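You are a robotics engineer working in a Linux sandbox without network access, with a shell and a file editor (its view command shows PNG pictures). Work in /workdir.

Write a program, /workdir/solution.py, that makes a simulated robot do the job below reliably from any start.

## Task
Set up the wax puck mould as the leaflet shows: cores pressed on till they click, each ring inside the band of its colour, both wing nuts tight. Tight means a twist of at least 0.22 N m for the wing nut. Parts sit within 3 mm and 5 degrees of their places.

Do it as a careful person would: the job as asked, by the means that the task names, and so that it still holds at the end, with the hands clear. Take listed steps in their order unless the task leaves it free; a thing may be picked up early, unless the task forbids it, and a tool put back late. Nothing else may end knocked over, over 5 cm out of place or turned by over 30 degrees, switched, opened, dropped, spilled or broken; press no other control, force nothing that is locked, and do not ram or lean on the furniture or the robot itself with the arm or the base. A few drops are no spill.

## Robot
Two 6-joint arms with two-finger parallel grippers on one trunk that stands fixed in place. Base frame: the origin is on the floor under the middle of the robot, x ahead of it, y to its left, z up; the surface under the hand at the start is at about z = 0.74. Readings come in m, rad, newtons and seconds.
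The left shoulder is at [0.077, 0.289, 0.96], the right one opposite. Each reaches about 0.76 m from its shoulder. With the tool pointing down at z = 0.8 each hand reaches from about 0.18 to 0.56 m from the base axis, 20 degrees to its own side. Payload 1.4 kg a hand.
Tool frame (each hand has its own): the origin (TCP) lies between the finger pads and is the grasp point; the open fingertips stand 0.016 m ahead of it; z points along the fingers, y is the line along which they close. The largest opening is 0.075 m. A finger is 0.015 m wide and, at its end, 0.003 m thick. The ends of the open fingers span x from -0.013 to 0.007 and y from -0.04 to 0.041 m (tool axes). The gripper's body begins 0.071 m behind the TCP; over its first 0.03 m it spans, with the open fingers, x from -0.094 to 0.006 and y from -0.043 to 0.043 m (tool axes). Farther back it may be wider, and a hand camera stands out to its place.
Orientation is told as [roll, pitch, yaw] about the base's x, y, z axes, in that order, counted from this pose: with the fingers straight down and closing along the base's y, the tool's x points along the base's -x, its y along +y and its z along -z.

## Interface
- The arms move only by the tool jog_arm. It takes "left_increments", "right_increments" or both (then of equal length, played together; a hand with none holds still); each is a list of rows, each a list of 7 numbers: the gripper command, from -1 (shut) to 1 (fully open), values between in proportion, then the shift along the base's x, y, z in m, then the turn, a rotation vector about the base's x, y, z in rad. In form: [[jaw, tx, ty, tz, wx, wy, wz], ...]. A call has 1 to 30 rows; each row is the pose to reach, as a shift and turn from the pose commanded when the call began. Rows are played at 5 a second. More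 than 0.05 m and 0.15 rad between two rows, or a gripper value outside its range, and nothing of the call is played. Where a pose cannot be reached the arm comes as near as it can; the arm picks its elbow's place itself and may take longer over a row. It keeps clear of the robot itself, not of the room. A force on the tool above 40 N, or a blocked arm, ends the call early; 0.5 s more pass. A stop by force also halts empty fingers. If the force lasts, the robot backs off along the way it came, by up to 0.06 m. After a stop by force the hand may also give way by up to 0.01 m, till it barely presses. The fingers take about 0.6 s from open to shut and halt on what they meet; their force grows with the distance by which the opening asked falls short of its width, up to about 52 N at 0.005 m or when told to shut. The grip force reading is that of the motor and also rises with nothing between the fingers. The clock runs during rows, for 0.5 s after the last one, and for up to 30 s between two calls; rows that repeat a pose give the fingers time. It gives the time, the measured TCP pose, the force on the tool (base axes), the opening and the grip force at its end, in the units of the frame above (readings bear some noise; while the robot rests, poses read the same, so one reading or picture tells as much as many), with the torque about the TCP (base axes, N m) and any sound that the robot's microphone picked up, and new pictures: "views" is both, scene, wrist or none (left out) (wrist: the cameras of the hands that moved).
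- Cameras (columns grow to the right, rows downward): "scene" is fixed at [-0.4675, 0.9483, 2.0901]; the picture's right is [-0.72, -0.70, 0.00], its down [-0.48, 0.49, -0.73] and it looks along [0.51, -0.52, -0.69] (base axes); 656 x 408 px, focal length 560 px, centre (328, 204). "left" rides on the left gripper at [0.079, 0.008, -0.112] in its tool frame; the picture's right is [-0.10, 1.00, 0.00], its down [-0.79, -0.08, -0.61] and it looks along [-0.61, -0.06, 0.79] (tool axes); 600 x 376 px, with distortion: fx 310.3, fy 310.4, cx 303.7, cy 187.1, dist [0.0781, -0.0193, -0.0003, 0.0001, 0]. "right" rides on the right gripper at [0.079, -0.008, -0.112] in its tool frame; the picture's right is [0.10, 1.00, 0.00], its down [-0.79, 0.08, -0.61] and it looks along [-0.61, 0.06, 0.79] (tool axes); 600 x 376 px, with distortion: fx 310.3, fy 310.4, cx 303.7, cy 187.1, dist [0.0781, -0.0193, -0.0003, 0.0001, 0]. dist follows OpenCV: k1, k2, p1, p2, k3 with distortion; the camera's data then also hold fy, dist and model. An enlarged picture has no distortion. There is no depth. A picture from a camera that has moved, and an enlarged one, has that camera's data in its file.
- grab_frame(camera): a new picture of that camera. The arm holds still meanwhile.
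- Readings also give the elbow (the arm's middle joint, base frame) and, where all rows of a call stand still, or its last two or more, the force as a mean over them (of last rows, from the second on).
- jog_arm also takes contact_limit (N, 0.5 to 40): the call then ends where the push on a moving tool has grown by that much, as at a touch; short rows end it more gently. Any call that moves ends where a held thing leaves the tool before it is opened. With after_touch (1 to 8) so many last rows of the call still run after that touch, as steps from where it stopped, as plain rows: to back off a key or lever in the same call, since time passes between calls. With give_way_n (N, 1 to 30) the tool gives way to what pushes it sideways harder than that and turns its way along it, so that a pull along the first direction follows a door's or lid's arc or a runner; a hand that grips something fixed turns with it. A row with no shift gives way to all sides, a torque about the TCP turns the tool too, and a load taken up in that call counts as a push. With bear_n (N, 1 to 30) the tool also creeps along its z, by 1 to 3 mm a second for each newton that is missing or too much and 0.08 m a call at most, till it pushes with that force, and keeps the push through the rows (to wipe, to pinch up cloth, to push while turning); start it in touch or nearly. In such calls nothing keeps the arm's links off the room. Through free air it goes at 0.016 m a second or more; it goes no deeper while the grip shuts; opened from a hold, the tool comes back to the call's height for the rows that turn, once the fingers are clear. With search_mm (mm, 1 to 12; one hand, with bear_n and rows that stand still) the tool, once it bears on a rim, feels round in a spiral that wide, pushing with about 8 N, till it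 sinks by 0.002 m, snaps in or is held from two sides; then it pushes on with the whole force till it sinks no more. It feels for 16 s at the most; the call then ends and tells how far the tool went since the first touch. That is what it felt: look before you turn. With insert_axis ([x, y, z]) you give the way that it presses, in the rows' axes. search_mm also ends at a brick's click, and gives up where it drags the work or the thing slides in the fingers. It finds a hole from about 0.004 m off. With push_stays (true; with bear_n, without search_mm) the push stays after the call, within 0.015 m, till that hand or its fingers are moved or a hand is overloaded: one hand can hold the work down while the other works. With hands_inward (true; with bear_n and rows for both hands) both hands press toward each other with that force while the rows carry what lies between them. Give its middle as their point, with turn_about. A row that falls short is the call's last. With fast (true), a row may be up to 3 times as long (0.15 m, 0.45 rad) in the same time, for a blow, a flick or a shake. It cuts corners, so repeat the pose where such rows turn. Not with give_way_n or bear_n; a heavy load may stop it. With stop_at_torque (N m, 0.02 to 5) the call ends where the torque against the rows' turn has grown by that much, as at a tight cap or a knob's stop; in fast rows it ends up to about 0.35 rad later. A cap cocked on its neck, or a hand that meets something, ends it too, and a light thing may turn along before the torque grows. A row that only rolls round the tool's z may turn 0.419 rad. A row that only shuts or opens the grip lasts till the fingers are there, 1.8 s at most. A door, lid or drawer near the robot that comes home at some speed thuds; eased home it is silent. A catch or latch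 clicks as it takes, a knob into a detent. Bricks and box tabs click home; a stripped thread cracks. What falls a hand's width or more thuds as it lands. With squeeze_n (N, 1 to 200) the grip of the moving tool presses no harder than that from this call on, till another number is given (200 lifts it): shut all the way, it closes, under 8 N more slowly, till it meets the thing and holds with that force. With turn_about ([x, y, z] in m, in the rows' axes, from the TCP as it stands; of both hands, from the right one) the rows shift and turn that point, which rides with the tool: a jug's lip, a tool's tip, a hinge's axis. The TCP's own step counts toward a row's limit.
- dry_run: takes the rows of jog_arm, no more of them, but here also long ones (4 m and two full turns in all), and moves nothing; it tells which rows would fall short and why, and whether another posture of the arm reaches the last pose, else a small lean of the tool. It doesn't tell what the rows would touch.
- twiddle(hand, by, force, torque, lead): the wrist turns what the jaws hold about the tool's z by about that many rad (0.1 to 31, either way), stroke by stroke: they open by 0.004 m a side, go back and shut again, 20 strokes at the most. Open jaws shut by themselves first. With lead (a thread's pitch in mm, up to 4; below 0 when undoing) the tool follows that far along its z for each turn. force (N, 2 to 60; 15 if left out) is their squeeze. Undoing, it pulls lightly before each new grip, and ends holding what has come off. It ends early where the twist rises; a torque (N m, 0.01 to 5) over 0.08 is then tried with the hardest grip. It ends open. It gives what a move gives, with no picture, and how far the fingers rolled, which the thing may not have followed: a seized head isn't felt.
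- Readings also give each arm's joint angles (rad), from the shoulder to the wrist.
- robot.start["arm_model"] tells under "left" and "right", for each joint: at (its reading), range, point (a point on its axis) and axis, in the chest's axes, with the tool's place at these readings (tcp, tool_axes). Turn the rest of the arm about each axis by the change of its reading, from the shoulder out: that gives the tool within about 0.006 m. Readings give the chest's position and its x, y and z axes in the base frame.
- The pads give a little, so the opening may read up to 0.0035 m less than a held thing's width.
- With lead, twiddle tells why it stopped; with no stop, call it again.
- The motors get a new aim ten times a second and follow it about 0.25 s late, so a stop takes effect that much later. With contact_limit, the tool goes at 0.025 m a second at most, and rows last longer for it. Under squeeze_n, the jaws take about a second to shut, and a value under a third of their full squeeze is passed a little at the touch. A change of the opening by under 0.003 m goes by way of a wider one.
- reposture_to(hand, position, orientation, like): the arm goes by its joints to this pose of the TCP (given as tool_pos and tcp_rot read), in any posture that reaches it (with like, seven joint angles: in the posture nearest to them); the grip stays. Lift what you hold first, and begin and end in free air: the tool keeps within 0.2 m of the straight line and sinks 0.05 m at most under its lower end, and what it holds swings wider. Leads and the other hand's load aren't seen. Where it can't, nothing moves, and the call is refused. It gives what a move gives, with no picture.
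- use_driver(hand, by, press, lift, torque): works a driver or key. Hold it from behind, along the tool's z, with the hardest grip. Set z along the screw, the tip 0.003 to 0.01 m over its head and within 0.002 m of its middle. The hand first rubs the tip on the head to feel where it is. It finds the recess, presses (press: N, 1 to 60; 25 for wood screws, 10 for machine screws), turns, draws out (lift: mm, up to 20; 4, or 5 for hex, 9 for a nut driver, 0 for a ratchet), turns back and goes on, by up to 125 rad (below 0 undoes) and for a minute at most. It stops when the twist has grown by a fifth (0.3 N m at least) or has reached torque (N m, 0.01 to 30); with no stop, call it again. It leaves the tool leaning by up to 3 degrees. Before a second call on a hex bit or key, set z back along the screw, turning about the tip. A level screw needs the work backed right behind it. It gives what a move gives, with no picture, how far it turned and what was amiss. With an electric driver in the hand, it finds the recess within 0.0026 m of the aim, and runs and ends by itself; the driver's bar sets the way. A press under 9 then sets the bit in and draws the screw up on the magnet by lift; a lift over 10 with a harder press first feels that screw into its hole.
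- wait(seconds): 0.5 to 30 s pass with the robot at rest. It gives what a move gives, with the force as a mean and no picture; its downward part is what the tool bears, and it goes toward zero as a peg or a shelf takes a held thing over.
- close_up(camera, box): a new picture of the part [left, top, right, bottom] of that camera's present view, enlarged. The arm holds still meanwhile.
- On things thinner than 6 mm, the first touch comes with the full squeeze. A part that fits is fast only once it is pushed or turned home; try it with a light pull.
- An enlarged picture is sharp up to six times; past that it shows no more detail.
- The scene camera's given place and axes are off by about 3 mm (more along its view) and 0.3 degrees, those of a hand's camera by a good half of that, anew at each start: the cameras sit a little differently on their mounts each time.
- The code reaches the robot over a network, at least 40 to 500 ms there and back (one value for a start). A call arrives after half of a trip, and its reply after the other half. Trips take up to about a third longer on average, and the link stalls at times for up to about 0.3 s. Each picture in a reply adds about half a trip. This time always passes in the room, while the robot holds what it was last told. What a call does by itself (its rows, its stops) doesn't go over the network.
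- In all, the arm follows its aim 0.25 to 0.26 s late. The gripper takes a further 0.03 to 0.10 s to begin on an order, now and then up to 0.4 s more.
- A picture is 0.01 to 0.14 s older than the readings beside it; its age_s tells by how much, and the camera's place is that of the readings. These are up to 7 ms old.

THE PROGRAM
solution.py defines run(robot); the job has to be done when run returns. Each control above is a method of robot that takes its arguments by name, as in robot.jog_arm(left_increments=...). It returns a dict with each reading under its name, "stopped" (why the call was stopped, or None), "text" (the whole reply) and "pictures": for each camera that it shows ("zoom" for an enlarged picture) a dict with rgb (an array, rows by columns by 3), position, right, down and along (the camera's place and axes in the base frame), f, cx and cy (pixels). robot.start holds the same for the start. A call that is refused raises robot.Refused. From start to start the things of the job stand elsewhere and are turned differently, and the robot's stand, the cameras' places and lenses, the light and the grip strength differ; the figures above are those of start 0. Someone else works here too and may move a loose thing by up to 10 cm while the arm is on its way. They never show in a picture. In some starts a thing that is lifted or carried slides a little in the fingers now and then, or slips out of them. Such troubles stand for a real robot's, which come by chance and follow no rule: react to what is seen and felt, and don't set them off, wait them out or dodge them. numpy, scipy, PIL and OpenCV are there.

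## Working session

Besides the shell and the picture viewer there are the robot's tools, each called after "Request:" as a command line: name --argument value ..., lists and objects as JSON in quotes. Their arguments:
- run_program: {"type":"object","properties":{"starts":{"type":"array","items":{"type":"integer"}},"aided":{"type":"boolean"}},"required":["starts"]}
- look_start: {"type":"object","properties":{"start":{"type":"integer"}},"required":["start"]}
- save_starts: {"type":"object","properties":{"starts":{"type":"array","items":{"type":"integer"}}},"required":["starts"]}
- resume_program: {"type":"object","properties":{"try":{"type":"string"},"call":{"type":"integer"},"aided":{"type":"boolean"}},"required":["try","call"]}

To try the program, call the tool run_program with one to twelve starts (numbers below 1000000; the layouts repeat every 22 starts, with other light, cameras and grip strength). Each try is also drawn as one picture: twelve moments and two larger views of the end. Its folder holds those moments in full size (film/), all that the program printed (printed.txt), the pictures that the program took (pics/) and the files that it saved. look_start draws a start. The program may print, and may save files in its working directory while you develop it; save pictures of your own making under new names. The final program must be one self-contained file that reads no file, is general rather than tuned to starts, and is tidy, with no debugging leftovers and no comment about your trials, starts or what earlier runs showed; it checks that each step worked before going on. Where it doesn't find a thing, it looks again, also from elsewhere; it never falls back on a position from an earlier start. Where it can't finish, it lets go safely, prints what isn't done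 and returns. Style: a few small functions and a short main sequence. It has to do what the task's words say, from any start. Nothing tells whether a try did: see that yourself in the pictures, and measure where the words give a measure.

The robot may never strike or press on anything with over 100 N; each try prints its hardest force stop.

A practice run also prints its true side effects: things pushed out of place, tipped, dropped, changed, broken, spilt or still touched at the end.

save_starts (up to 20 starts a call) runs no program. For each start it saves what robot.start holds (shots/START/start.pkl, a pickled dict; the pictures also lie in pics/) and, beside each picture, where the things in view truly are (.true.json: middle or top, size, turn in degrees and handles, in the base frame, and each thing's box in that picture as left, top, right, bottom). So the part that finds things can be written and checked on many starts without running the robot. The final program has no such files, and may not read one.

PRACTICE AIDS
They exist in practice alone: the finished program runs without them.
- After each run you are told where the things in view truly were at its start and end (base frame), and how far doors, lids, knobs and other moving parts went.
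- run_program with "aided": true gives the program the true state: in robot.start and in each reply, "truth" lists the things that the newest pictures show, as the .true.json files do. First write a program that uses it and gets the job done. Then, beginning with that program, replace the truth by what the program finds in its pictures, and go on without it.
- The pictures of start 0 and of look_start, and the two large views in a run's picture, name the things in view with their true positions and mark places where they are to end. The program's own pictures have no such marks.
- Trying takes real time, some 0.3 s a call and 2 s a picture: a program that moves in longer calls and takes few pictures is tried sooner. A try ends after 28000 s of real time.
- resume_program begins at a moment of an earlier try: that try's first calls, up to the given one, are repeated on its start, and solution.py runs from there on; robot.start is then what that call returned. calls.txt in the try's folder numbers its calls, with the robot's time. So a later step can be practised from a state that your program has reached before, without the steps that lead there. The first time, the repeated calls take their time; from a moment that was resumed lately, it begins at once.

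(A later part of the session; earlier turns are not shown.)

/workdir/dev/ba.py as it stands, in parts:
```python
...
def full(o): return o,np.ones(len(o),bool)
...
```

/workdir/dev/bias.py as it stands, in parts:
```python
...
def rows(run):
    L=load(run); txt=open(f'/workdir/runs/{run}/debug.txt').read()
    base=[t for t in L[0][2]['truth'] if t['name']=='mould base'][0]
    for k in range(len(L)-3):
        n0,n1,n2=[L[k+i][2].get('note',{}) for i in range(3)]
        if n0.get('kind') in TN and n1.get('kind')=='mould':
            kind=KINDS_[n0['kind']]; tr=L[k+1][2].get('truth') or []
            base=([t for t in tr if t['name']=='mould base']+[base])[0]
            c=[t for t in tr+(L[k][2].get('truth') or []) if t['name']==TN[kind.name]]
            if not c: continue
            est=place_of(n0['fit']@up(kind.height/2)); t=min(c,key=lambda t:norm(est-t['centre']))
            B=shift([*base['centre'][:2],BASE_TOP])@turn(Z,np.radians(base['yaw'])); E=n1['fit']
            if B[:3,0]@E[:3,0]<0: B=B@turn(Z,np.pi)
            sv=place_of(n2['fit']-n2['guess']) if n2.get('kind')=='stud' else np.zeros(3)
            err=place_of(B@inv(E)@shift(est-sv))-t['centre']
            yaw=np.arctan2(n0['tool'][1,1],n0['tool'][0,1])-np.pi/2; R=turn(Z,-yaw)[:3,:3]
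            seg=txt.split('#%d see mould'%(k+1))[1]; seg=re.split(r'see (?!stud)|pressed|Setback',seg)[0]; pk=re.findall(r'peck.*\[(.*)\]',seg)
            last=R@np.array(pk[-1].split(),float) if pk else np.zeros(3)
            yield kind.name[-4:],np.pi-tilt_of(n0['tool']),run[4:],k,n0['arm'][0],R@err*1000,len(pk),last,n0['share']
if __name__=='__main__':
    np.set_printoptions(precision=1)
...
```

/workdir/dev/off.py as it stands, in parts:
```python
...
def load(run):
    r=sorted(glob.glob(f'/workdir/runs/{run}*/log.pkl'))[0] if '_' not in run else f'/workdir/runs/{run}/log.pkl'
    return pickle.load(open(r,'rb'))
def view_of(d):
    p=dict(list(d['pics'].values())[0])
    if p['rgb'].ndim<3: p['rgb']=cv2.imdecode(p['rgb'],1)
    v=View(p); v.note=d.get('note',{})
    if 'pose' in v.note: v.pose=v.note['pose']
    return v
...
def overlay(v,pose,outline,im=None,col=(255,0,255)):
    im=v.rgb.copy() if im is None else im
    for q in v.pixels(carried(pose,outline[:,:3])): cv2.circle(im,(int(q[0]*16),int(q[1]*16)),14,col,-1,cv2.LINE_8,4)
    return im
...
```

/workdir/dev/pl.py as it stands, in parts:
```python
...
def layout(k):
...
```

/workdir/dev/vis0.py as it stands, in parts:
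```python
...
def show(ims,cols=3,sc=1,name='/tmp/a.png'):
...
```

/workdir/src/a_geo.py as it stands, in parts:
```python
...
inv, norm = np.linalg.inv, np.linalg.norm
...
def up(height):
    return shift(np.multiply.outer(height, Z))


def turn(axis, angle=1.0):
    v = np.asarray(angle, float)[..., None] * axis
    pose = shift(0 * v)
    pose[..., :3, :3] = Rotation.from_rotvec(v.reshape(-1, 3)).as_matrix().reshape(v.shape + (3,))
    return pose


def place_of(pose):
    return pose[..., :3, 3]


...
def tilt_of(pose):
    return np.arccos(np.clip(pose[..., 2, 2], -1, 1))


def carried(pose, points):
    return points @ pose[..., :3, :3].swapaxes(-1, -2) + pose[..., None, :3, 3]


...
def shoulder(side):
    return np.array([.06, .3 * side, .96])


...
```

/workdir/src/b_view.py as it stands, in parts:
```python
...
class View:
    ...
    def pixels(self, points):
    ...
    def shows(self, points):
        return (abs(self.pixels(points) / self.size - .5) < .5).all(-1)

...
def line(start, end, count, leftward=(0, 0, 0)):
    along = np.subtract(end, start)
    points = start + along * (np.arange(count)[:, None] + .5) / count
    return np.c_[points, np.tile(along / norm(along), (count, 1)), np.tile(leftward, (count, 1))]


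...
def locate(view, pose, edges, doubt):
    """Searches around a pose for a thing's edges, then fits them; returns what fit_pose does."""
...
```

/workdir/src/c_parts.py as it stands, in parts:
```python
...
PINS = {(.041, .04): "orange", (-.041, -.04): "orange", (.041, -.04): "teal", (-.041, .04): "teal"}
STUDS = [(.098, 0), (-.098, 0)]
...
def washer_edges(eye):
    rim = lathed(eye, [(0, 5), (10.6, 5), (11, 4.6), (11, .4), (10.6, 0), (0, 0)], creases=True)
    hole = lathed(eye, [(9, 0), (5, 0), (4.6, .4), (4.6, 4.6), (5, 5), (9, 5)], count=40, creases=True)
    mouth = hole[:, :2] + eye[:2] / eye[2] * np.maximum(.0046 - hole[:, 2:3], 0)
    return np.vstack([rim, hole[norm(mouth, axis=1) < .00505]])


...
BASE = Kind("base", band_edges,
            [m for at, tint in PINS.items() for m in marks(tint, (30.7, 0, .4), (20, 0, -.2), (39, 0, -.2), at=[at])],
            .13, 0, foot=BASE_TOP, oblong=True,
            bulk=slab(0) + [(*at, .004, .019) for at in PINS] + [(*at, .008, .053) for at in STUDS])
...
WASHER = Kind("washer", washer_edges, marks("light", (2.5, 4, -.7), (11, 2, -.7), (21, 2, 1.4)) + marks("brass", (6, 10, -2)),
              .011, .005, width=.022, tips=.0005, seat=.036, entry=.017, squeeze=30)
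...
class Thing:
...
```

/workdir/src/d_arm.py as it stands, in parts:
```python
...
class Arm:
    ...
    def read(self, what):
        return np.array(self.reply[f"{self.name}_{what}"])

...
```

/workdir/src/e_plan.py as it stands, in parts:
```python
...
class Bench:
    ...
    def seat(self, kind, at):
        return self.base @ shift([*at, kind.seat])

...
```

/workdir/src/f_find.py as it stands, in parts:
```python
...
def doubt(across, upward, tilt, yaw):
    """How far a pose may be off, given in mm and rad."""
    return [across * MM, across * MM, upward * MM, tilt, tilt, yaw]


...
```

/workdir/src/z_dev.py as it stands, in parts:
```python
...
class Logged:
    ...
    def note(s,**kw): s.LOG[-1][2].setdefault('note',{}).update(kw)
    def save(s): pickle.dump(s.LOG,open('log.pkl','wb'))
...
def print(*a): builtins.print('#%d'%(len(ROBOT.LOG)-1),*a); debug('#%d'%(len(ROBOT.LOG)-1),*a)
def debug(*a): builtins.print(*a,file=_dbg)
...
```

```bash
cd /workdir; for d in runs/032*; do echo $d $(stat -c %y $d/solution.py | cut -c12-19) $(stat -c %y $d/log.pkl | cut -c12-19); done; f=runs/032_start4/debug.txt; sed -n '/TIGHTEN/,$p' $f | cut -c1-110 | awk '/turned/{printf "%s/%s ",$2,$3; next}{print "\n"$0}' | grep -v '^$' | cut -c1-420 | sed -n '1,14p'; for f in runs/032_start{2,4,6,7,9,12}/debug.txt; do echo $f; grep -B12 -E 'TIGHTEN|mould is set' $f | awk '/turned/{printf "%s/%s ",$2,$3; next} /TIGHTEN|set up/{print ""}'; done
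```

```text
runs/032_start1 16:50:05 17:07:19
runs/032_start12 16:49:45 19:34:02
runs/032_start19 16:49:45 16:59:03
runs/032_start2 16:50:06 19:32:04
runs/032_start3 16:49:46 17:02:38
runs/032_start4 16:50:27 19:47:44
runs/032_start5 16:50:27 17:04:31
runs/032_start6 16:50:09 20:11:02
runs/032_start7 16:49:45 19:50:56
runs/032_start9 16:50:04 19:47:13
TIGHTEN (0.098, 0) right #518
  #520 see mould 0.86 [-1.3  4.1  0.1  8.7  1.  -0.5]
  #521 see wing nut 0.81 [   1.3    0.8    3.7   -2.6   -0.5 1377.6]
  #523 see wing nut 0.83 [ 0.6 -0.8 -0.5 -3.   0.6  2.7]
  key -0.52 tilt 0.0 [-0.  -0.5 -0.6] height 7.2
-1.72/0.03 -1.72/0.03 -1.72/0.06 -1.72/0.04 -1.73/0.07 -1.73/0.02 -1.72/0.02 -1.72/0.03 -1.72/-0.02 -1.72/-0.02 -1.72/0.04 -1.72/0.01 -1.72/0.05 -1.72/0.03 -1.72/0.02 -1.72/0.02 -1.72/-0.01 -1.72/0.02 -1.72/0.01 -1.72/0.02 -1.73/0.06 -1.72/0.07 -1.72/0.04 -1.72/0.02 -1.72/0.02 -1.72/0.01 -1.72/0.03 -1.72/0.01 -1.72/0.02 -1.72/0.02 -1.72/0.03 -1.72/0.0 -1.72/-0.01 -1.72/0.01 -1.72/0.02 -1.72/0.01 -1.72/-0.02 -1.72/0.0
  #589 see wing nut 0.80 [ -2.9   1.4  -0.1  -0.1  -1.3 -58.4]
  key 1.82 tilt 0.0 [2.4 1.  4. ] height 7.1
-1.73/0.05 -1.72/0.02 -1.73/0.01 -1.73/0.02 -1.73/0.03 -1.73/0.03 -1.72/0.03 -1.73/0.03 -1.72/0.0 -1.72/0.0 -1.73/0.04 -1.72/0.03 -1.72/0.01 -1.72/0.04 -1.72/0.03 -1.72/0.04 -1.72/0.02 -1.73/0.01 -1.73/0.0 -1.73/0.04 -1.72/0.0 -1.73/0.04 -1.73/0.03 -1.73/-0.0 -1.73/-0.0 -1.73/0.01 -1.73/0.05 -1.72/0.02 -1.73/-0.01 -1.72/-0.01 -1.73/0.04 -1.72/0.04 -1.73/0.05 -1.73/-0.02 -1.73/0.02 -1.72/0.03 -1.72/0.01 -1.73/-0.01 -1
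  #655 see wing nut 0.81 [ -0.2  -0.7  -0.7   0.7  -1.  -79.7]
  key 1.81 tilt 0.0 [2.5 0.4 2.7] height 6.4
-1.73/0.07 -1.73/0.03 -1.73/0.06 -1.73/0.08 -1.73/-0.01 -1.73/0.01 -1.73/0.03 -1.73/0.01 -1.73/0.04 -1.73/0.04 -1.73/-0.01 -1.72/0.01 -1.73/0.06 -1.73/0.04 -1.73/0.01 -1.73/0.07 -1.73/-0.01 -1.73/0.01 -1.73/0.03 -1.72/0.0 -1.73/0.07 -1.73/0.05 -1.73/-0.01 -1.73/0.05 -1.73/0.07 -1.73/0.03 -1.73/0.04 -1.73/0.03 -1.73/0.05 -1.73/0.05 -1.73/0.02 -1.73/0.0 -1.73/0.02 -1.73/0.03 -1.73/0.02 -1.73/0.0 -1.73/0.04 -1.73/-0.04 
  #721 see wing nut 0.80 [   0.1    1.    -0.7   -0.1   -2.6 -105.7]
  key 1.81 tilt 0.0 [-0.1 -0.1  2.9] height 5.7
runs/032_start2/debug.txt

-1.68/0.05 -1.76/0.14 1.15/0.24 1.04/0.32 0.93/0.37 0.82/0.36 0.71/0.43 0.62/0.43 0.54/0.47 
-1.78/0.03 -1.78/0.08 -1.78/0.03 -1.78/0.04 0.44/0.15 0.4/0.32 0.34/0.4 0.27/0.37 0.23/0.62 
0.58/0.21 0.52/0.5 
runs/032_start4/debug.txt

1.12/0.17 1.07/0.31 1.0/0.26 0.94/0.34 0.88/0.28 0.82/0.31 0.77/0.3 0.72/0.3 0.67/0.48 
-1.72/0.06 -1.71/0.02 -0.97/0.15 -0.89/0.11 -1.69/0.42 -1.63/0.25 -1.52/0.28 -1.42/0.1 -1.68/0.5 
0.76/0.22 0.74/0.45 0.7/0.43 0.66/0.57 
runs/032_start6/debug.txt

-1.77/0.09 -1.72/0.02 -1.77/0.06 -1.72/0.01 0.79/0.15 0.74/0.4 0.68/0.49 
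-0.91/0.0 -1.0/0.19 -0.96/0.1 -1.06/0.18 -1.03/0.15 -0.99/0.02 -1.07/0.17 -1.04/-0.01 -1.73/0.65 
0.79/0.22 0.74/0.44 0.67/0.49 
runs/032_start7/debug.txt

-1.74/0.18 -1.69/0.03 -1.64/0.04 -1.74/0.18 -1.7/0.1 1.08/0.12 1.0/0.3 0.91/0.49 
-0.67/0.12 -0.62/0.11 -0.72/0.21 -0.68/0.1 -0.75/0.17 -0.71/0.12 -1.08/0.16 -1.0/0.1 -1.66/0.53 
1.06/0.27 1.0/0.56 
runs/032_start9/debug.txt

-1.79/0.25 -1.79/0.19 -1.77/0.11 -1.79/0.21 -1.79/0.18 1.2/0.27 1.13/0.33 1.02/0.59 
-1.17/0.34 -1.12/0.23 -1.06/0.17 -0.99/0.04 -1.29/0.27 -1.22/0.15 -1.14/0.0 -1.67/0.61 
1.22/0.26 1.11/0.6 
runs/032_start12/debug.txt

-1.75/0.05 -1.74/0.04 -1.75/0.06 -1.75/0.06 -1.75/0.03 -1.75/0.08 -1.75/0.04 -1.75/0.03 -1.75/0.05 
-1.75/-0.03 -1.75/0.0 -1.75/-0.01 -1.75/-0.05 -1.75/-0.01 -1.75/-0.04 1.31/0.1 1.25/0.3 1.19/0.51 
-1.21/0.19 -1.14/0.16 -1.07/0.12 -0.99/0.03 -1.23/0.22 -1.16/0.16 -1.09/0.15 -0.99/0.03 -1.7/0.52 
1.22/0.19 1.17/0.45 1.12/0.7 
```

```bash
cd /workdir; sed -n '/#379 Set/,$p' runs/032_start1/debug.txt | cut -c1-150 | grep -v -E '^(teal|clamp|washer)' | head -24; grep -B3 '#242 Set' runs/032_start1/debug.txt | cut -c1-150; grep -B3 '#56 Set' runs/032_start5/debug.txt | cut -c1-150; cd dev; python3 - <<'E'
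from off import *
ims=[]
for run,k in ('032_start19',122),('032_start1',418),('032_start1',453),('032_start5',56):
    d=load(run)[k][2]; v=view_of(d); ims.append(overlay(v,v.note['fit'],v.note['outline']).astype(np.uint8))
    print([(t['name'],t['centre'],t['tilt']) for t in d.get('truth',[]) if t['tilt']>3])
for run,P,k0 in ('032_start3',[.533,-.04,.766],150),('027_start0',[.479,.175,.758],207):
    L=load(run); vs=[view_of(d) for n,kw,d in L[k0:k0+30] if 'pics' in d]
    print([[(t['name'],t['centre'],t['tilt']) for t in d.get('truth',[]) if t['tilt']>3] for n,kw,d in L[k0:k0+30] if 'pics' in d])
    v=min(vs,key=lambda v:norm(v.pixels(np.array(P))-v.size/2)); ims.append(v.rgb.astype(np.uint8))
show(ims,2,.9)
E
```

```text
#379 Setback: stopped in row 1 (left hand): the held thing left the tool; the commanded pose is now the measured one
orange ring [(0.77, [0.276, 0.221, 0.739])]
wing nut [(0.6, [0.733, -0.176, 0.739]), (0.49, [0.717, -0.157, 0.752]), (0.48, [0.258, -0.226, 0.738]), (0.34, [0.512, 0.106, 0.806]), (0.33, [0.619,
MOVE orange ring left (-0.041, -0.04) cost 1.0 lean 0.42 [0.276 0.221 0.739] #407
  #409 see orange ring 0.98 [ 0.2 -0.8  1.3 -2.5  5.2  0. ]
  #413 see orange ring 0.98 [-0.3  0.3  0.4 -1.9  6.1 -0. ]
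  grasp miss [0.305 0.04  0.033]
  #415 see orange ring 0.99 [ 0.4  0.2  0.7 -0.7  1.6 -0. ]
  #418 see orange ring 0.14 [ 0.6  0.7  0.7  8.2 -2.9 -0. ]
#418 Setback: the orange ring is not where it was
  #424 see orange ring 0.98 [ 1.  -0.4  1.5 -0.7  6.3  0. ]
orange ring [(0.87, [0.562, 0.598, 0.742]), (0.83, [0.278, 0.222, 0.74])]
wing nut [(0.55, [0.257, -0.229, 0.744]), (0.32, [0.552, 0.079, 0.745]), (0.29, [0.731, -0.176, 0.736]), (0.28, [0.474, 0.181, 0.797]), (0.27, [0.581,
MOVE wing nut left None cost 36.2 lean 0.42 [0.552 0.079 0.745] #451
  #453 see wing nut 0.30 [ -7.8   0.8   4.9  -3.   -3.5 202.9]
#453 Setback: the wing nut is not where it was
orange ring [(0.87, [0.562, 0.598, 0.742]), (0.84, [0.278, 0.222, 0.739])]
wing nut [(0.54, [0.256, -0.23, 0.745]), (0.32, [0.729, -0.176, 0.738]), (0.31, [0.552, 0.079, 0.745]), (0.31, [0.58, 0.153, 0.803]), (0.3, [0.623, 0.
MOVE orange ring left (-0.041, -0.04) cost 1.0 lean 0.42 [0.278 0.222 0.739] #480
  #482 see orange ring 0.04 [ 1.2 -2.5  1.4 -0.5 -0.2 -0. ]
#482 Setback: the orange ring is not where it was
#482 Not done: 2 x orange ring not fitted, 2 x teal ring not fitted, 1 x clamp plate not fitted, 2 x washer not fitted, 2 x wing nut not fitted, 2 x w
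cpu 291 408
  #238 heard snap
  peck 0 [0. 0. 0.] [ -0.5  -0.  -10.7]
  #242 stopped: stopped in row 6 (left hand): the arm was blocked; the commanded pose is now the measured one
#242 Setback: stopped in row 6 (left hand): the arm was blocked; the commanded pose is now the measured one
wing nut [(0.69, [0.364, -0.373, 0.737]), (0.64, [0.683, -0.084, 0.737]), (0.27, [0.544, 0.194, 0.734])]
MOVE wing nut right None cost 3.0 lean 0.77 [ 0.683 -0.084  0.737] #54
  #56 see wing nut 0.00 [-0.6  0.7  0.5  0.6 -0.6 23.9]
#56 Setback: the wing nut is not where it was
[('stamp disc', [0.458, -0.146, 0.753], 158)]
[]
[]
[]
[[('mould core', [0.533, -0.04, 0.766], 108)], [('mould core', [0.533, -0.04, 0.766], 108)], [('mould core', [0.533, -0.04, 0.766], 108)], [('mould core', [0.533, -0.04, 0.766], 108)], [('mould core', [0.533, -0.04, 0.766], 108)], [('mould core', [0.533, -0.04, 0.766], 108)], [('mould core', [0.533, -0.04, 0.766], 108)], [('mould core', [0.533, -0.04, 0.766], 108)], [('mould core', [0.533, -0.04, 0.766], 108)], [('mould core', [0.533, -0.04, 0.766], 108)], [('mould core', [0.533, -0.04, 0.766], 108)], [('mould core', [0.533, -0.04, 0.766], 108)], [('mould core', [0.533, -0.04, 0.766], 108)], [('mould core', [0.533, -0.04, 0.766], 108)], [('mould core', [0.533, -0.04, 0.766], 108)], [('mould core', [0.533, -0.04, 0.766], 108)]]
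[[('stamp disc', [0.437, -0.015, 0.758], 180), ('stamp disc', [0.479, 0.175, 0.758], 21)], [('stamp disc', [0.437, -0.015, 0.758], 180), ('stamp disc', [0.479, 0.175, 0.758], 21)], [('stamp disc', [0.437, -0.015, 0.758], 180), ('stamp disc', [0.479, 0.175, 0.758], 21)], [('stamp disc', [0.437, -0.015, 0.758], 180), ('stamp disc', [0.479, 0.175, 0.758], 21)], [('stamp disc', [0.437, -0.015, 0.758], 180), ('stamp disc', [0.479, 0.175, 0.758], 21)], [('stamp disc', [0.437, -0.015, 0.758], 180), ('stamp disc', [0.479, 0.175, 0.758], 21)], [('stamp disc', [0.437, -0.015, 0.758], 180), ('stamp disc', [0.479, 0.175, 0.758], 21)], [('stamp disc', [0.437, -0.015, 0.758], 180), ('stamp disc', [0.479, 0.175, 0.758], 21)], [('stamp disc', [0.437, -0.015, 0.758], 180), ('stamp disc', [0.479, 0.175, 0.758], 21)], [('stamp disc', [0.437, -0.015, 0.758], 180), ('stamp disc', [0.479, 0.175, 0.758], 21)], [('stamp disc', [0.437, -0.015, 0.758], 180), ('stamp disc', [0.479, 0.175, 0.758], 21)], [('stamp disc', [0.437, -0.015, 0.758], 180), ('stamp disc', [0.479, 0.175, 0.758], 21)], [('stamp disc', [0.437, -0.015, 0.758], 180), ('stamp disc', [0.479, 0.175, 0.758], 21)], [('stamp disc', [0.437, -0.015, 0.758], 180), ('stamp disc', [0.479, 0.175, 0.758], 21)], [('stamp disc', [0.437, -0.015, 0.758], 180), ('stamp disc', [0.479, 0.175, 0.758], 21)], [('stamp disc', [0.437, -0.015, 0.758], 180), ('stamp disc', [0.479, 0.175, 0.758], 21)], [('stamp disc', [0.437, -0.015, 0.758], 180), ('stamp disc', [0.479, 0.175, 0.758], 21)], [('stamp disc', [0.437, -0.015, 0.758], 180), ('stamp disc', [0.479, 0.175, 0.758], 21)]]
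```

View /tmp/a.png

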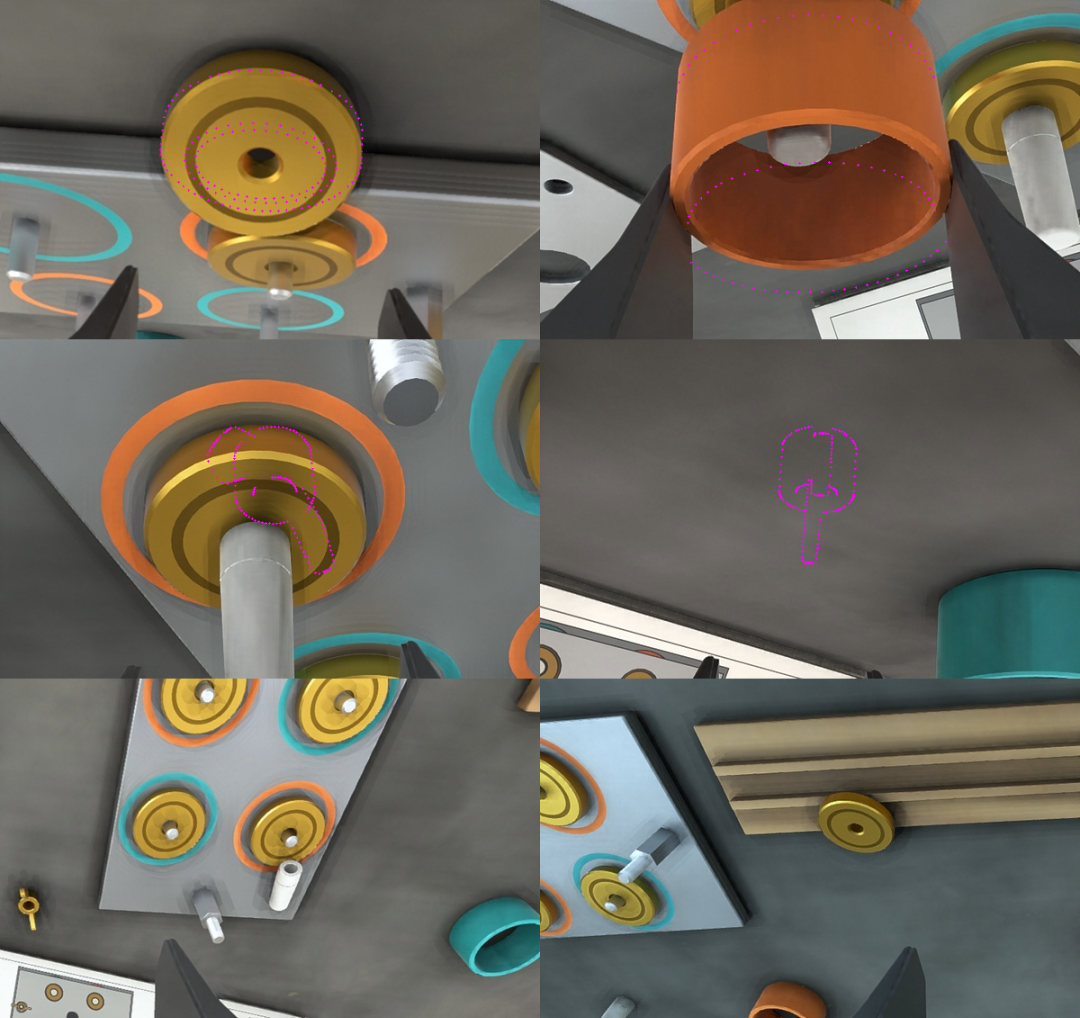

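```bash
cd /workdir; (sed -n '/#156$/,/#185/p' runs/032_start9/debug.txt; sed -n '/#451$/,/#482/p' runs/032_start6/debug.txt;  grep -B7 -m1 'MOVE wing nut right' runs/032_start6/debug.txt) | cut -c1-90 | grep -v 'peck [0-9][0-9]' | head -64; cd dev; python3 - <<'E'
from off import *
ims=[]
for run,k0 in ('032_start9',164),('032_start6',461):
    L=load(run); k=[k for k in range(k0,k0+12) if L[k][2].get('note',{}).get('kind')=='mould'][0]
    for k in k-1,k,k+1,k+4:
        d=L[k][2]
        if 'pics' in d: v=view_of(d); im=overlay(v,v.note['fit'],v.note['outline']).astype(np.uint8); cv2.putText(im,str(k),(3,14),0,.5,(255,255,0)); ims.append(im)
show(ims[:6],3,.8)
E
```

```text
MOVE core right (0.041, -0.04) cost 1.9 lean 0.77 [ 0.705 -0.245  0.743] #156
  #158 see core 0.84 [  1.1   0.8   0.9  -0.3 -14.4  -0. ]
  #163 see core 0.85 [-0.4  0.4  0.4 -2.   0.3  0. ]
  grasp miss [2.69  0.411 3.775]
  #169 see core 0.84 [-0.1 -0.9 -0.3 -1.6  0.5  0. ]
  grasp miss [ 0.353 -0.715 -0.987]
  #171 see core 0.92 [  0.6   0.1   1.5 -16.7 -19.5  -0. ]
  #174 see core 0.90 [-0.2  0.2 -0.3 14.7 -1.   0. ]
  #175 see mould 0.82 [ 0.2 -0.1  0.4  2.6 -3.8 -1.1]
  peck 0 [0. 0. 0.] [-0.3 -0.3 -2.9]
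  #178 see core 0.73 [ 0.2  0.4 -0.2 -0.2  5.  -0. ]
  #179 see mould 0.88 [-0.7 -0.4 -0.1 -1.4  3.1 -0.4]
  peck 1 [0. 0. 0.] [ 0.6  0.3 -1.9]
  peck 2 [0. 0. 0.] [ 0.6 -0.  -1.1]
  peck 3 [0.4 0.3 0. ] [ 0.5 -0.3 -1.1]
  #183 see core 0.80 [-0.1  0.1 -0.2  2.8 -9.   0. ]
  #184 see mould 0.89 [-0.2 -0.2  0.1  0.2  0.5 -0.3]
  peck 4 [-0.7  0.   0. ] [ 0.8 -0.2 -0.9]
  peck 5 [ 0.6 -0.6  0. ] [ 0.4  0.1 -0.7]
  peck 6 [-0.1  1.   0. ] [-0.5  0.8 -0.1]
  #188 see core 0.83 [-0.5  0.1 -0.2 -1.7  3.7 -0. ]
  #189 see mould 0.89 [-0.1  0.4  0.  -0.3  0.6  0.9]
  peck 7 [-0.7 -0.9  0. ] [-0.7  0.7 -0.1]
  peck 8 [1.2 0.2 0. ] [ 0.8 -0.2 -1.6]
  peck 9 [-1.1  0.7  0. ] [-1.9 -0.4 -0.3]
  #193 see core 0.78 [ 0.   0.  -0.1  6.6 -4.2  0. ]
  #194 see mould 0.88 [ 0.  -0.4 -0.1 -0.7  0.  -0.5]
  #198 see core 0.78 [-0.4  0.3 -0.2 -1.6  8.8  0. ]
  #199 see mould 0.90 [ 0.2  0.4  0.  -0.7 -0.4 -0.5]
  #203 see core 0.86 [-0.1 -0.1 -0.1 -2.7 -0.4  0. ]
  #204 see mould 0.89 [-0.  -0.1  0.  -0.3 -0.4 -0.5]
  #208 see core 0.84 [-0.4  0.7  0.  -2.7  3.3  0. ]
  #209 see mould 0.89 [-0.2  0.7 -0.1 -0.3  0.3  1.5]
  #213 see core 0.86 [-0.3  0.1 -0.   6.7 -9.6 -0. ]
  #214 see mould 0.88 [-0.1 -0.8  0.3  2.  -0.1 -1.3]
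  #218 see core 0.76 [-0.4  0.4 -0.1 -0.5  3.4  0. ]
  #219 see mould 0.90 [ 0.6 -0.5  0.2  0.5 -0.4 -0.4]
  #223 see core 0.88 [-0.2 -0.2 -0.1  3.4  6.1 -0. ]
  #224 see mould 0.87 [-0.2  0.2 -0.4 -0.4  0.4  0.5]
#226 Setback: the core does not go on
  #232 see core 0.97 [ 3.7  0.   1.1 -0.2 -6.8  0. ]
core [(0.86, [0.62, -0.299, 0.742]), (0.77, [0.708, -0.245, 0.743]), (0.66, [0.499, -0.403
orange ring [(0.86, [0.628, -0.085, 0.741]), (0.34, [0.554, 0.215, 0.742])]
teal ring [(0.85, [0.365, 0.263, 0.743]), (0.81, [0.648, 0.068, 0.74])]
clamp plate [(0.36, [0.637, -0.552, 0.741])]
washer [(0.5, [0.635, -0.23, 0.738]), (0.48, [0.407, -0.521, 0.738])]
wing nut [(0.59, [0.448, -0.461, 0.739]), (0.51, [0.339, -0.534, 0.738]), (0.36, [0.437, -
MOVE core right (0.041, -0.04) cost 2.0 lean 0.77 [ 0.708 -0.245  0.743] #259
  #261 see core 0.99 [  0.9  -0.9   0.3  -2.2 -14.3  -0. ]
  #266 see core 0.86 [-0.2  1.4  0.7 -3.8  0.8  0. ]
  grasp miss [-0.119  0.442  1.494]
  #268 see core 0.92 [ -0.6   0.8  -0.3  -1.5 -19.   -0. ]
  #271 see core 0.85 [-0.2  0.   0.  -0.9  1.4  0. ]
  #272 see mould 0.75 [-2.5 -1.1  1.2  1.  -2.4 -1. ]
  peck 0 [0. 0. 0.] [-0.1  0.1 -1.7]
  #275 see core 0.88 [ 0.   0.  -0.3 -8.4 -8.1 -0. ]
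  #276 see mould 0.88 [-1.3  0.4 -0.2 -1.7  2.7  2.4]
  peck 1 [0. 0. 0.] [ 0.9  0.1 -1. ]
  peck 2 [0. 0. 0.] [ 1.  0. -1.]
  peck 3 [0.4 0.3 0. ] [ 0.9  0.2 -1.2]
  #280 see core 0.82 [-0.1  0.1 -0.3  6.7 -1.1  0. ]
  #281 see mould 0.90 [ 0.1  0.5 -0.1 -1.4  1.   0. ]
  peck 4 [-0.7  0.   0. ] [-0.4 -0.5 -0.2]
  peck 5 [ 0.6 -0.6  0. ] [-0.4 -0.6  0.2]
```

View /tmp/a.png

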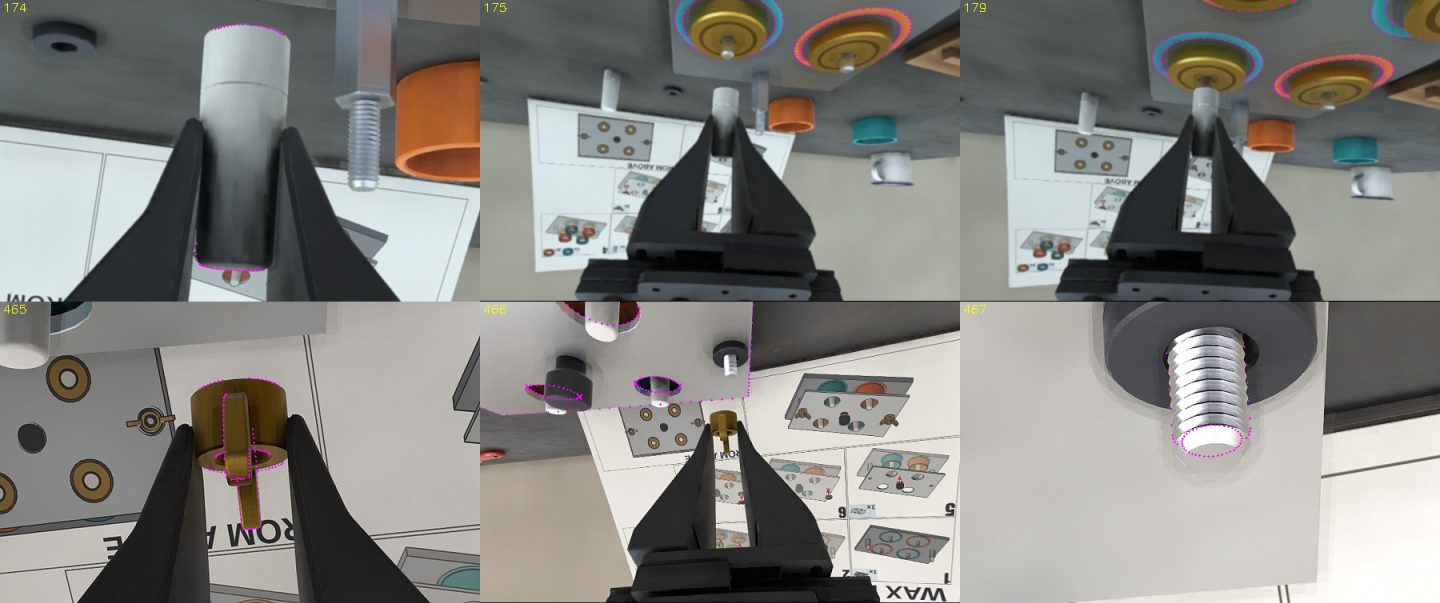

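```bash
cd /workdir/dev; cat > t.py <<'E'
from off import *
import re, bias, collections
import matplotlib; matplotlib.use('Agg')
E
cat > pk.py <<'E'
from off import *
import re
def pecks(run,k):
    t=open(f'/workdir/runs/{run}/debug.txt').read(); blk=re.split(r'MOVE|Setback',t.split('#%d\n'%k)[1])[0]
    return np.array([x.split() for x in re.findall(r'peck.*\[(.*)\]',blk)],float)
def plot(cases):
    ims=[]
    for run,k in cases:
        im=np.full((300,300,3),255,np.uint8); cv2.putText(im,f'{run} {k}',(3,12),0,.4,(0,0,0))
        for g in range(-4,5): cv2.line(im,(150+g*35,15),(150+g*35,300),(200+40*(g!=0),)*3); cv2.line(im,(0,150+g*35),(300,150+g*35),(200+40*(g!=0),)*3)
        for x,y,z in pecks(run,k): cv2.putText(im,'%d'%(-z*10),(int(143+x*35),int(154-y*35)),0,.36,(255,0,0) if z<-3 else (0,0,0))
        ims.append(im)
    show(ims,4,1)
if __name__=='__main__': plot([(a.split(':')[0],int(a.split(':')[1])) for a in sys.argv[1:]])
E
python3 pk.py 032_start9:156 032_start9:259 032_start6:451 032_start6:551 032_start6:655 032_start6:$(grep 'MOVE wing nut left' ../runs/032_start6/debug.txt | tail -1 | sed 's/.*#//') 032_start4:$(grep 'MOVE orange' ../runs/032_start4/debug.txt | head -1 | sed 's/.*#//') 032_start9:$(grep 'MOVE teal' ../runs/032_start9/debug.txt | head -1 | sed 's/.*#//')
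cat > t.py <<'E'
from off import *
import re, bias, collections
np.set_printoptions(precision=1)
G=collections.defaultdict(list)
for p in sorted(glob.glob('/workdir/runs/032*/log.pkl')):
    for r in bias.rows(p.split('/')[-2]):
        G[r[0],'start9' if r[2]=='start9' and 156<r[3]<330 else 'start6' if r[2]=='start6' and 451<r[3]<800 else str(int(r[1]/.3))].append(np.r_[r[5],r[7] if r[7][2]<-3 else [np.nan]*3])
for k in sorted(G): A=np.array(G[k]); print(k,len(A),A[:,:3].mean(0),A[:,:3].std(0))
# success positions (radial, lateral), and change of the seat between hover and first contact
S=collections.defaultdict(list)
for p in sorted(glob.glob('/workdir/runs/032*/debug.txt')):
    for blk in open(p).read().split('MOVE ')[1:]:
        P=np.array([x.split() for x in re.findall(r'peck.*\[(.*)\]',blk)],float)
        if len(P) and P[-1,2]<-3: S[blk[:4].replace('oran','teal')].append([*P[-1],len(P)==1,np.median(P[:-1,2]) if len(P)>1 else np.nan])
for k in S: print(k,len(S[k]),np.nanmean(S[k],0),np.nanstd(S[k],0))
E
python3 t.py
```

```text
('core', '0') 15 [ 0.2  0.  -0.6] [0.5 0.4 0.6]
('core', '1') 14 [ 0.6  0.1 -0.7] [0.8 0.4 0.5]
('core', '2') 14 [ 0.8  0.4 -0.4] [0.7 0.6 0.4]
('core', 'start9') 22 [ 0.8  0.2 -0.4] [0.3 0.5 0.2]
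('disc', '0') 14 [-0.3 -0.2  0.2] [0.5 0.6 0.3]
('disc', '1') 25 [-0.2 -0.1  0.1] [0.5 0.3 0.4]
('disc', '2') 11 [-0.4  0.   0.1] [0.5 0.3 0.4]
('ring', '0') 10 [0.2 0.1 0.5] [0.6 0.8 1.1]
('ring', '1') 20 [ 0.   0.5 -0.1] [0.4 0.5 0.4]
('ring', '2') 24 [ 0.3 -0.2 -0.2] [0.6 0.4 0.4]
('sher', '0') 8 [ 0.3  0.4 -0.3] [0.8 0.7 0.3]
('sher', '1') 4 [-0.1  0.1 -0. ] [0.6 0.4 0.4]
('sher', '2') 1 [0.4 0.3 0.9] [0. 0. 0.]
disc 37 [-1.  -0.  -8.3  0.6 -0.2] [0.4 0.6 2.4 0.5 0.4]
core 35 [-0.4  0.3 -7.6  0.9 -1. ] [0.6 0.8 1.9 0.3 0.3]
teal 26 [-1.  -0.2 -6.6  0.3 -0.3] [0.5 0.6 2.2 0.5 1.1]
clam 6 [-0.8 -0.3 -5.6  0.8  0.3] [0.6 0.9 1.2 0.4 0. ]
wash 12 [-1.2  0.  -8.6  0.9 -0.2] [0.4 0.5 1.7 0.3 0. ]
wing 12 [-0.3  0.  -4.6  0.4 -0.5] [1.  0.6 0.6 0.5 1. ]
```

View /tmp/a.png

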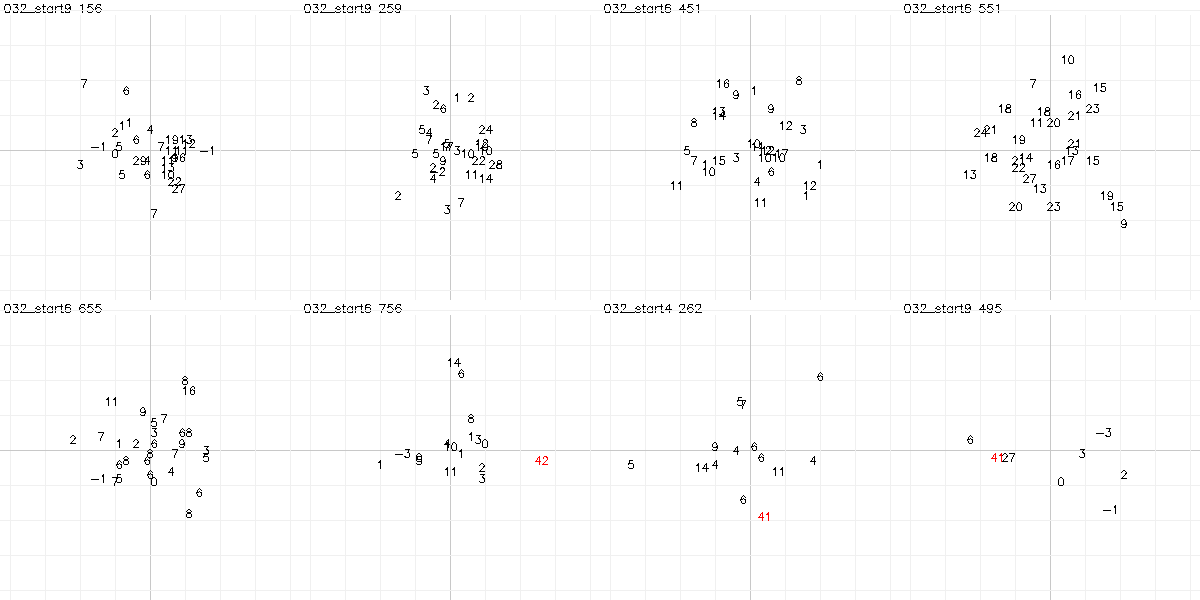

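```bash
cd /workdir/dev; cat > t.py <<'E'
from off import *
np.set_printoptions(precision=1)
for run in '032_start6','032_start2','032_start7','032_start12':
  L=load(run)
  for k,(n,kw,d) in enumerate(L):
    if d.get('note',{}).get('kind')=='stud' and L[k-2][2]['note']['kind']=='wing nut':
        v=view_of(d); N=v.note; R=turn(Z,np.pi/2-np.arctan2(N['tool'][1,1],N['tool'][0,1]))[:3,:3]
        W=N['guess']@up(-.017); vm=view_of(L[k-1][2])
        P,sh,_=locate(v,W,lambda e:(lambda o:o[v.shows(carried(W,o[:,:3]))])(washer_edges(e)),doubt(2,2,.003,.001))
        vn=view_of(L[k-2][2]); Q,s2,_=locate(vn,vn.note['fit'],nut_edges,doubt(2,2,.03,.05))
        ks=[j for j in range(k,min(k+70,len(L))) if L[j][2].get('note',{}).get('kind')=='mould'][:1]
        print(run,k,'lean %.2f'%(np.pi-tilt_of(N['tool'])),'stud %.2f'%N['share'],R@place_of(N['fit']-N['guess'])*1000,'washer %.2f'%sh,R@place_of(P-W)*1000,'nut %.2f %.2f'%(vn.note['share'],s2),R@place_of(Q-vn.note['fit'])*1000,'mould',[R@place_of(L[j][2]['note']['fit']@inv(vm.note['fit'])@N['guess']-N['guess'])*1000 for j in ks][0])
E
python3 t.py; for s in 2 7 12; do grep -A22 'MOVE wing nut.*[(]' ../runs/032_start$s/debug.txt | grep -B1 pressed | grep peck; done
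```

```text
032_start6 467 lean 0.69 stud 0.41 [-1.9  1.  -0.1] washer 0.67 [ 2.2  1.5 -0.1] nut 0.70 0.66 [ 0.4 -0.1 -0.2] mould [-1.9  1.   0.1]
032_start6 571 lean 0.69 stud 0.46 [-2.   0.9 -0.1] washer 0.73 [ 2.5  1.2 -0.4] nut 0.72 0.73 [ 0.1 -0.2 -0.1] mould [-2.1  0.7  0.5]
032_start6 672 lean 0.71 stud 0.42 [-2.2  0.7 -0.1] washer 0.72 [ 2.9  1.  -0.7] nut 0.75 0.77 [ 0.2  0.  -0.1] mould [ 0.6  1.1 -1.2]
032_start6 775 lean 0.68 stud 0.40 [-2.   0.9 -0.1] washer 0.72 [ 2.6  1.2 -0.5] nut 0.73 0.72 [-0.1  0.  -0.1] mould [-1.4  0.1 -0.5]
032_start6 827 lean 0.29 stud 0.79 [1.6 0.1 0. ] washer 0.63 [ 1.2  0.3 -0.2] nut 0.80 0.73 [-0.1  0.   0.1] mould [-0.6 -0.2  0.2]
032_start2 535 lean 0.43 stud 0.85 [ 1.7 -0.6  0.1] washer 0.65 [ 2.4 -0.2 -0.1] nut 0.78 0.70 [ 0.5 -0.  -0.3] mould [-0.2 -0.1  0.9]
032_start2 561 lean 0.24 stud 0.80 [1.6 0.7 0.1] washer 0.63 [0.9 1.1 0.1] nut 0.81 0.72 [ 0.1 -0.  -0.1] mould [-0.4 -0.7 -0.1]
032_start7 475 lean 0.21 stud 0.86 [ 0.7 -0.8  0.1] washer 0.67 [ 0.5 -1.6  0.1] nut 0.78 0.66 [ 0.  0. -0.] mould [-0.3  0.8 -0.4]
032_start7 516 lean 0.04 stud 0.87 [-0.4 -1.5 -0.1] washer 0.69 [-1.  -1.6 -0.4] nut 0.76 0.73 [ 0.1  0.  -0.1] mould [-0.5  0.5 -0.1]
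032_start12 471 lean 0.57 stud 0.83 [ 1.3 -0.9  0.2] washer 0.58 [ 1.5 -1.4 -0. ] nut 0.60 0.56 [-0.2 -0.   0.1] mould [ 0.6 -0.2 -0.1]
032_start12 494 lean 0.26 stud 0.79 [0.7 1.  0. ] washer 0.59 [-0.2  0.8  0.1] nut 0.69 0.68 [ 1.   0.2 -1. ] mould [-0.7 -0.1 -0.5]
  peck 0 [0. 0. 0.] [-1.5 -0.6 -5. ]
  peck 5 [ 0.8 -0.3  0. ] [-1.5 -0.9 -3.6]
  peck 5 [ 0.4 -0.8  0. ] [-0.8  0.1 -3.6]
  peck 1 [0. 0. 0.] [-0.6  0.4 -4.5]
  peck 0 [0. 0. 0.] [ 0.3  0.9 -5.3]
  peck 3 [0.4 0.3 0. ] [-0.7  0.8 -4.1]
```

```bash
cd /workdir/dev; cat > t.py <<'E'
from pl import *
R=[]
for k in range(22):
    b=layout(k)
    for t in b.loose+[Thing(BASE,b.seat(WASHER,at)) for at in [*STUDS,*PINS]]:
        R.append((round(min(norm((place_of(t.pose)-shoulder(s))[:2]) for s in (1,-1)),3),k,t.kind.name[-4:],place_of(t.pose)[:2].round(2).tolist()))
print(*['%.3f L%d %s %s |'%r for r in sorted(R)[::-1][:30]])
for k in range(22):
    T={}
    for f in glob.glob(f'/workdir/shots/{k}/pics/*.true.json'):
        for t in json.load(open(f))['things']:
            if t['name'] not in ('stamp disc','mould core','clamp plate','thick washer','wing nut','mould base','mould ring','stamp board'): T[t['name']]=t
    print(k,[(n[:7],t['centre'][:2],*([t['yaw']] if 'lea' in n else []),*([t['size'],t.get('foot_top_z')] if k==0 else [])) for n,t in T.items()])
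E
python3 t.py; grep -h -m2 '^\[' ../runs/032_start{5,6,9}/debug.txt | cut -c1-190
```

```text
0.692 L11 base [0.69, -0.01] | 0.690 L5 ring [0.69, 0.03] | 0.674 L19 ring [0.73, -0.21] | 0.671 L11 base [0.7, -0.09] | 0.669 L17 core [0.69, -0.08] | 0.668 L16 ring [0.66, -0.01] | 0.667 L19 ring [0.71, 0.16] | 0.665 L16 core [0.7, -0.13] | 0.665 L8 ring [0.66, 0.01] | 0.662 L2 ring [0.7, 0.48] | 0.660 L19 core [0.67, -0.05] | 0.655 L14 ring [0.67, 0.06] | 0.653 L11 ring [0.71, 0.22] | 0.652 L2 core [0.66, -0.04] | 0.651 L3 ring [0.71, 0.25] | 0.646 L10 ring [0.67, -0.09] | 0.641 L0 ring [0.65, 0.05] | 0.639 L9 core [0.7, -0.25] | 0.639 L0 core [0.67, -0.12] | 0.638 L2 core [0.64, 0.04] | 0.636 L11 base [0.64, 0.04] | 0.634 L21 sher [0.66, -0.1] | 0.633 L4 ring [0.64, -0.06] | 0.630 L3 late [0.68, -0.41] | 0.628 L19 late [0.64, -0.55] | 0.624 L9 ring [0.64, 0.07] | 0.624 L8 late [0.68, -0.32] | 0.623 L17 ring [0.57, 0.66] | 0.623 L11 base [0.66, -0.15] | 0.622 L9 late [0.63, -0.55] |
0 []
1 []
2 []
3 []
4 []
5 []
6 []
7 []
8 []
9 []
10 []
11 []
12 []
13 []
14 []
15 []
16 []
17 []
18 []
19 []
20 []
21 []
[  0.723  -0.702  -3.31   -6.167   0.292  -0.055 -12.302  -3.891   0.857  33.601   5.751  67.474   1.753 -12.549 -15.665] [-28.254  27.425   0.      0.      0.     53.382] [[-0.009 -0.01   0
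[ -2.288  -2.287   1.867  15.53   -4.044  -0.14  -31.39    1.003  -0.161 -23.201  36.634 -31.52    1.491  -1.162 -20.326] [0. 0. 0. 0. 0. 0.] [[-0.003 -0.022  0.108  0.134 -0.35  -0.135]
[ -0.267  -0.013   1.721  -5.76   -1.649   0.01    2.306   8.721  -3.636 -18.537   2.817 -14.898  -5.197   3.496  37.525] [ 10.436   0.526   0.      0.      0.    -13.22 ] [[-0.112 -0.064  0
[ -4.847   1.714   2.651  18.336   6.629  -0.006  -1.341  -3.071 -15.966 -20.393  24.691  28.256   7.373  -0.111  40.638] [0. 0. 0. 0. 0. 0.] [[-0.002 -0.016  0.003 -0.006 -0.098 -0.046]
[ -0.292  -0.183   5.948  -3.561  -0.37   -0.008  -1.917   8.032  18.753 -46.154  15.513  22.173 -13.26  -11.967  31.405] [11.395  7.152  0.     0.     0.    17.181] [[ 0.007 -0.017  0.158 -
[ 15.719  -0.942  -1.37   16.541  -2.281  -0.025  -5.645  -2.704  -1.275  67.497  31.805 -29.619  10.847 -27.052   0.442] [0. 0. 0. 0. 0. 0.] [[ 0.091  0.009 -0.02   0.015 -0.447 -0.003]
```

```bash
cd /workdir/dev; cat > t.py <<'E'
from off import *
D={}
for p in sorted(glob.glob('/workdir/runs/0[23]*/log.pkl')):
    k=int(p.split('start')[1].split('/')[0]); L=pickle.load(open(p,'rb'))
    for n,kw,d in L[:56]:
        for t in d.get('truth') or []:
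            if t['name'] not in ('stamp disc','clamp plate','mould base','mould ring'):
                l=D.setdefault(k,{}).setdefault(t['name'],[])
                if all(norm(np.subtract(u['centre'],t['centre']))>.01 for u in l) and int(p.split('/')[-2][:3]) in (24,25,26,31,32): l.append(t)
pickle.dump(D,open('distr.pkl','wb'))
S={}
for k in sorted(D):
    print(k,[(n[:9],[round(c,2) for c in l[0]['centre'][:2]],*([int(l[0]['yaw'])] if 'lea' in n else [])) for n,l in D[k].items() if l and n not in ('mould core','thick washer','wing nut','stamp board')],'nuts',[t['centre'][:2] for t in D[k].get('wing nut',[])])
    for n,l in D[k].items():
        if l: S[n]=(l[0]['size'],l[0].get('foot_top_z'))
print(S)
E
python3 t.py
```

```text
0 [] nuts [[0.325, -0.061], [0.304, -0.174]]
1 [] nuts [[0.716, -0.189], [0.242, -0.228]]
2 [] nuts []
3 [('leaflet', [0.75, -0.09], -101)] nuts [[0.576, -0.22], [0.469, -0.547]]
4 [] nuts [[0.356, -0.191], [0.43, -0.449]]
5 [] nuts []
6 [] nuts [[0.396, -0.088]]
7 [] nuts [[0.536, -0.463]]
8 [] nuts []
9 [] nuts [[0.439, -0.463]]
11 [] nuts [[0.483, -0.218]]
12 [] nuts [[0.644, -0.293], [0.447, -0.541]]
14 [] nuts []
16 [] nuts [[0.346, -0.425]]
17 [] nuts [[0.324, -0.22]]
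19 [] nuts [[0.432, -0.276], [0.607, -0.38]]
20 [] nuts []
21 [] nuts [[0.298, -0.116]]
{'thick washer': ([0.022, 0.022, 0.005], [0.74, 0.745]), 'mould core': ([0.015, 0.015, 0.04], [0.74, 0.78]), 'wing nut': ([0.038, 0.016, 0.02], [0.74, 0.76]), 'stamp board': ([0.27, 0.07, 0.018], [0.74, 0.758]), 'leaflet': ([0.42, 0.193, 0.265], [0.74, 1.005])}
```

```bash
cd /workdir; ls runs/032_start5/film | tail -4; python3 -c "
from PIL import Image
a=Image.open('runs/032_start5/film.png'); print(a.size); w,h=a.size; a.crop((0,int(h*.58),w,h)).resize((1400,int(1400*h*.42/w))).save('/tmp/a.png')"
```

```text
08_372s.png
09_462s.png
10_575s.png
11_743s.png
(1280, 1000)
```

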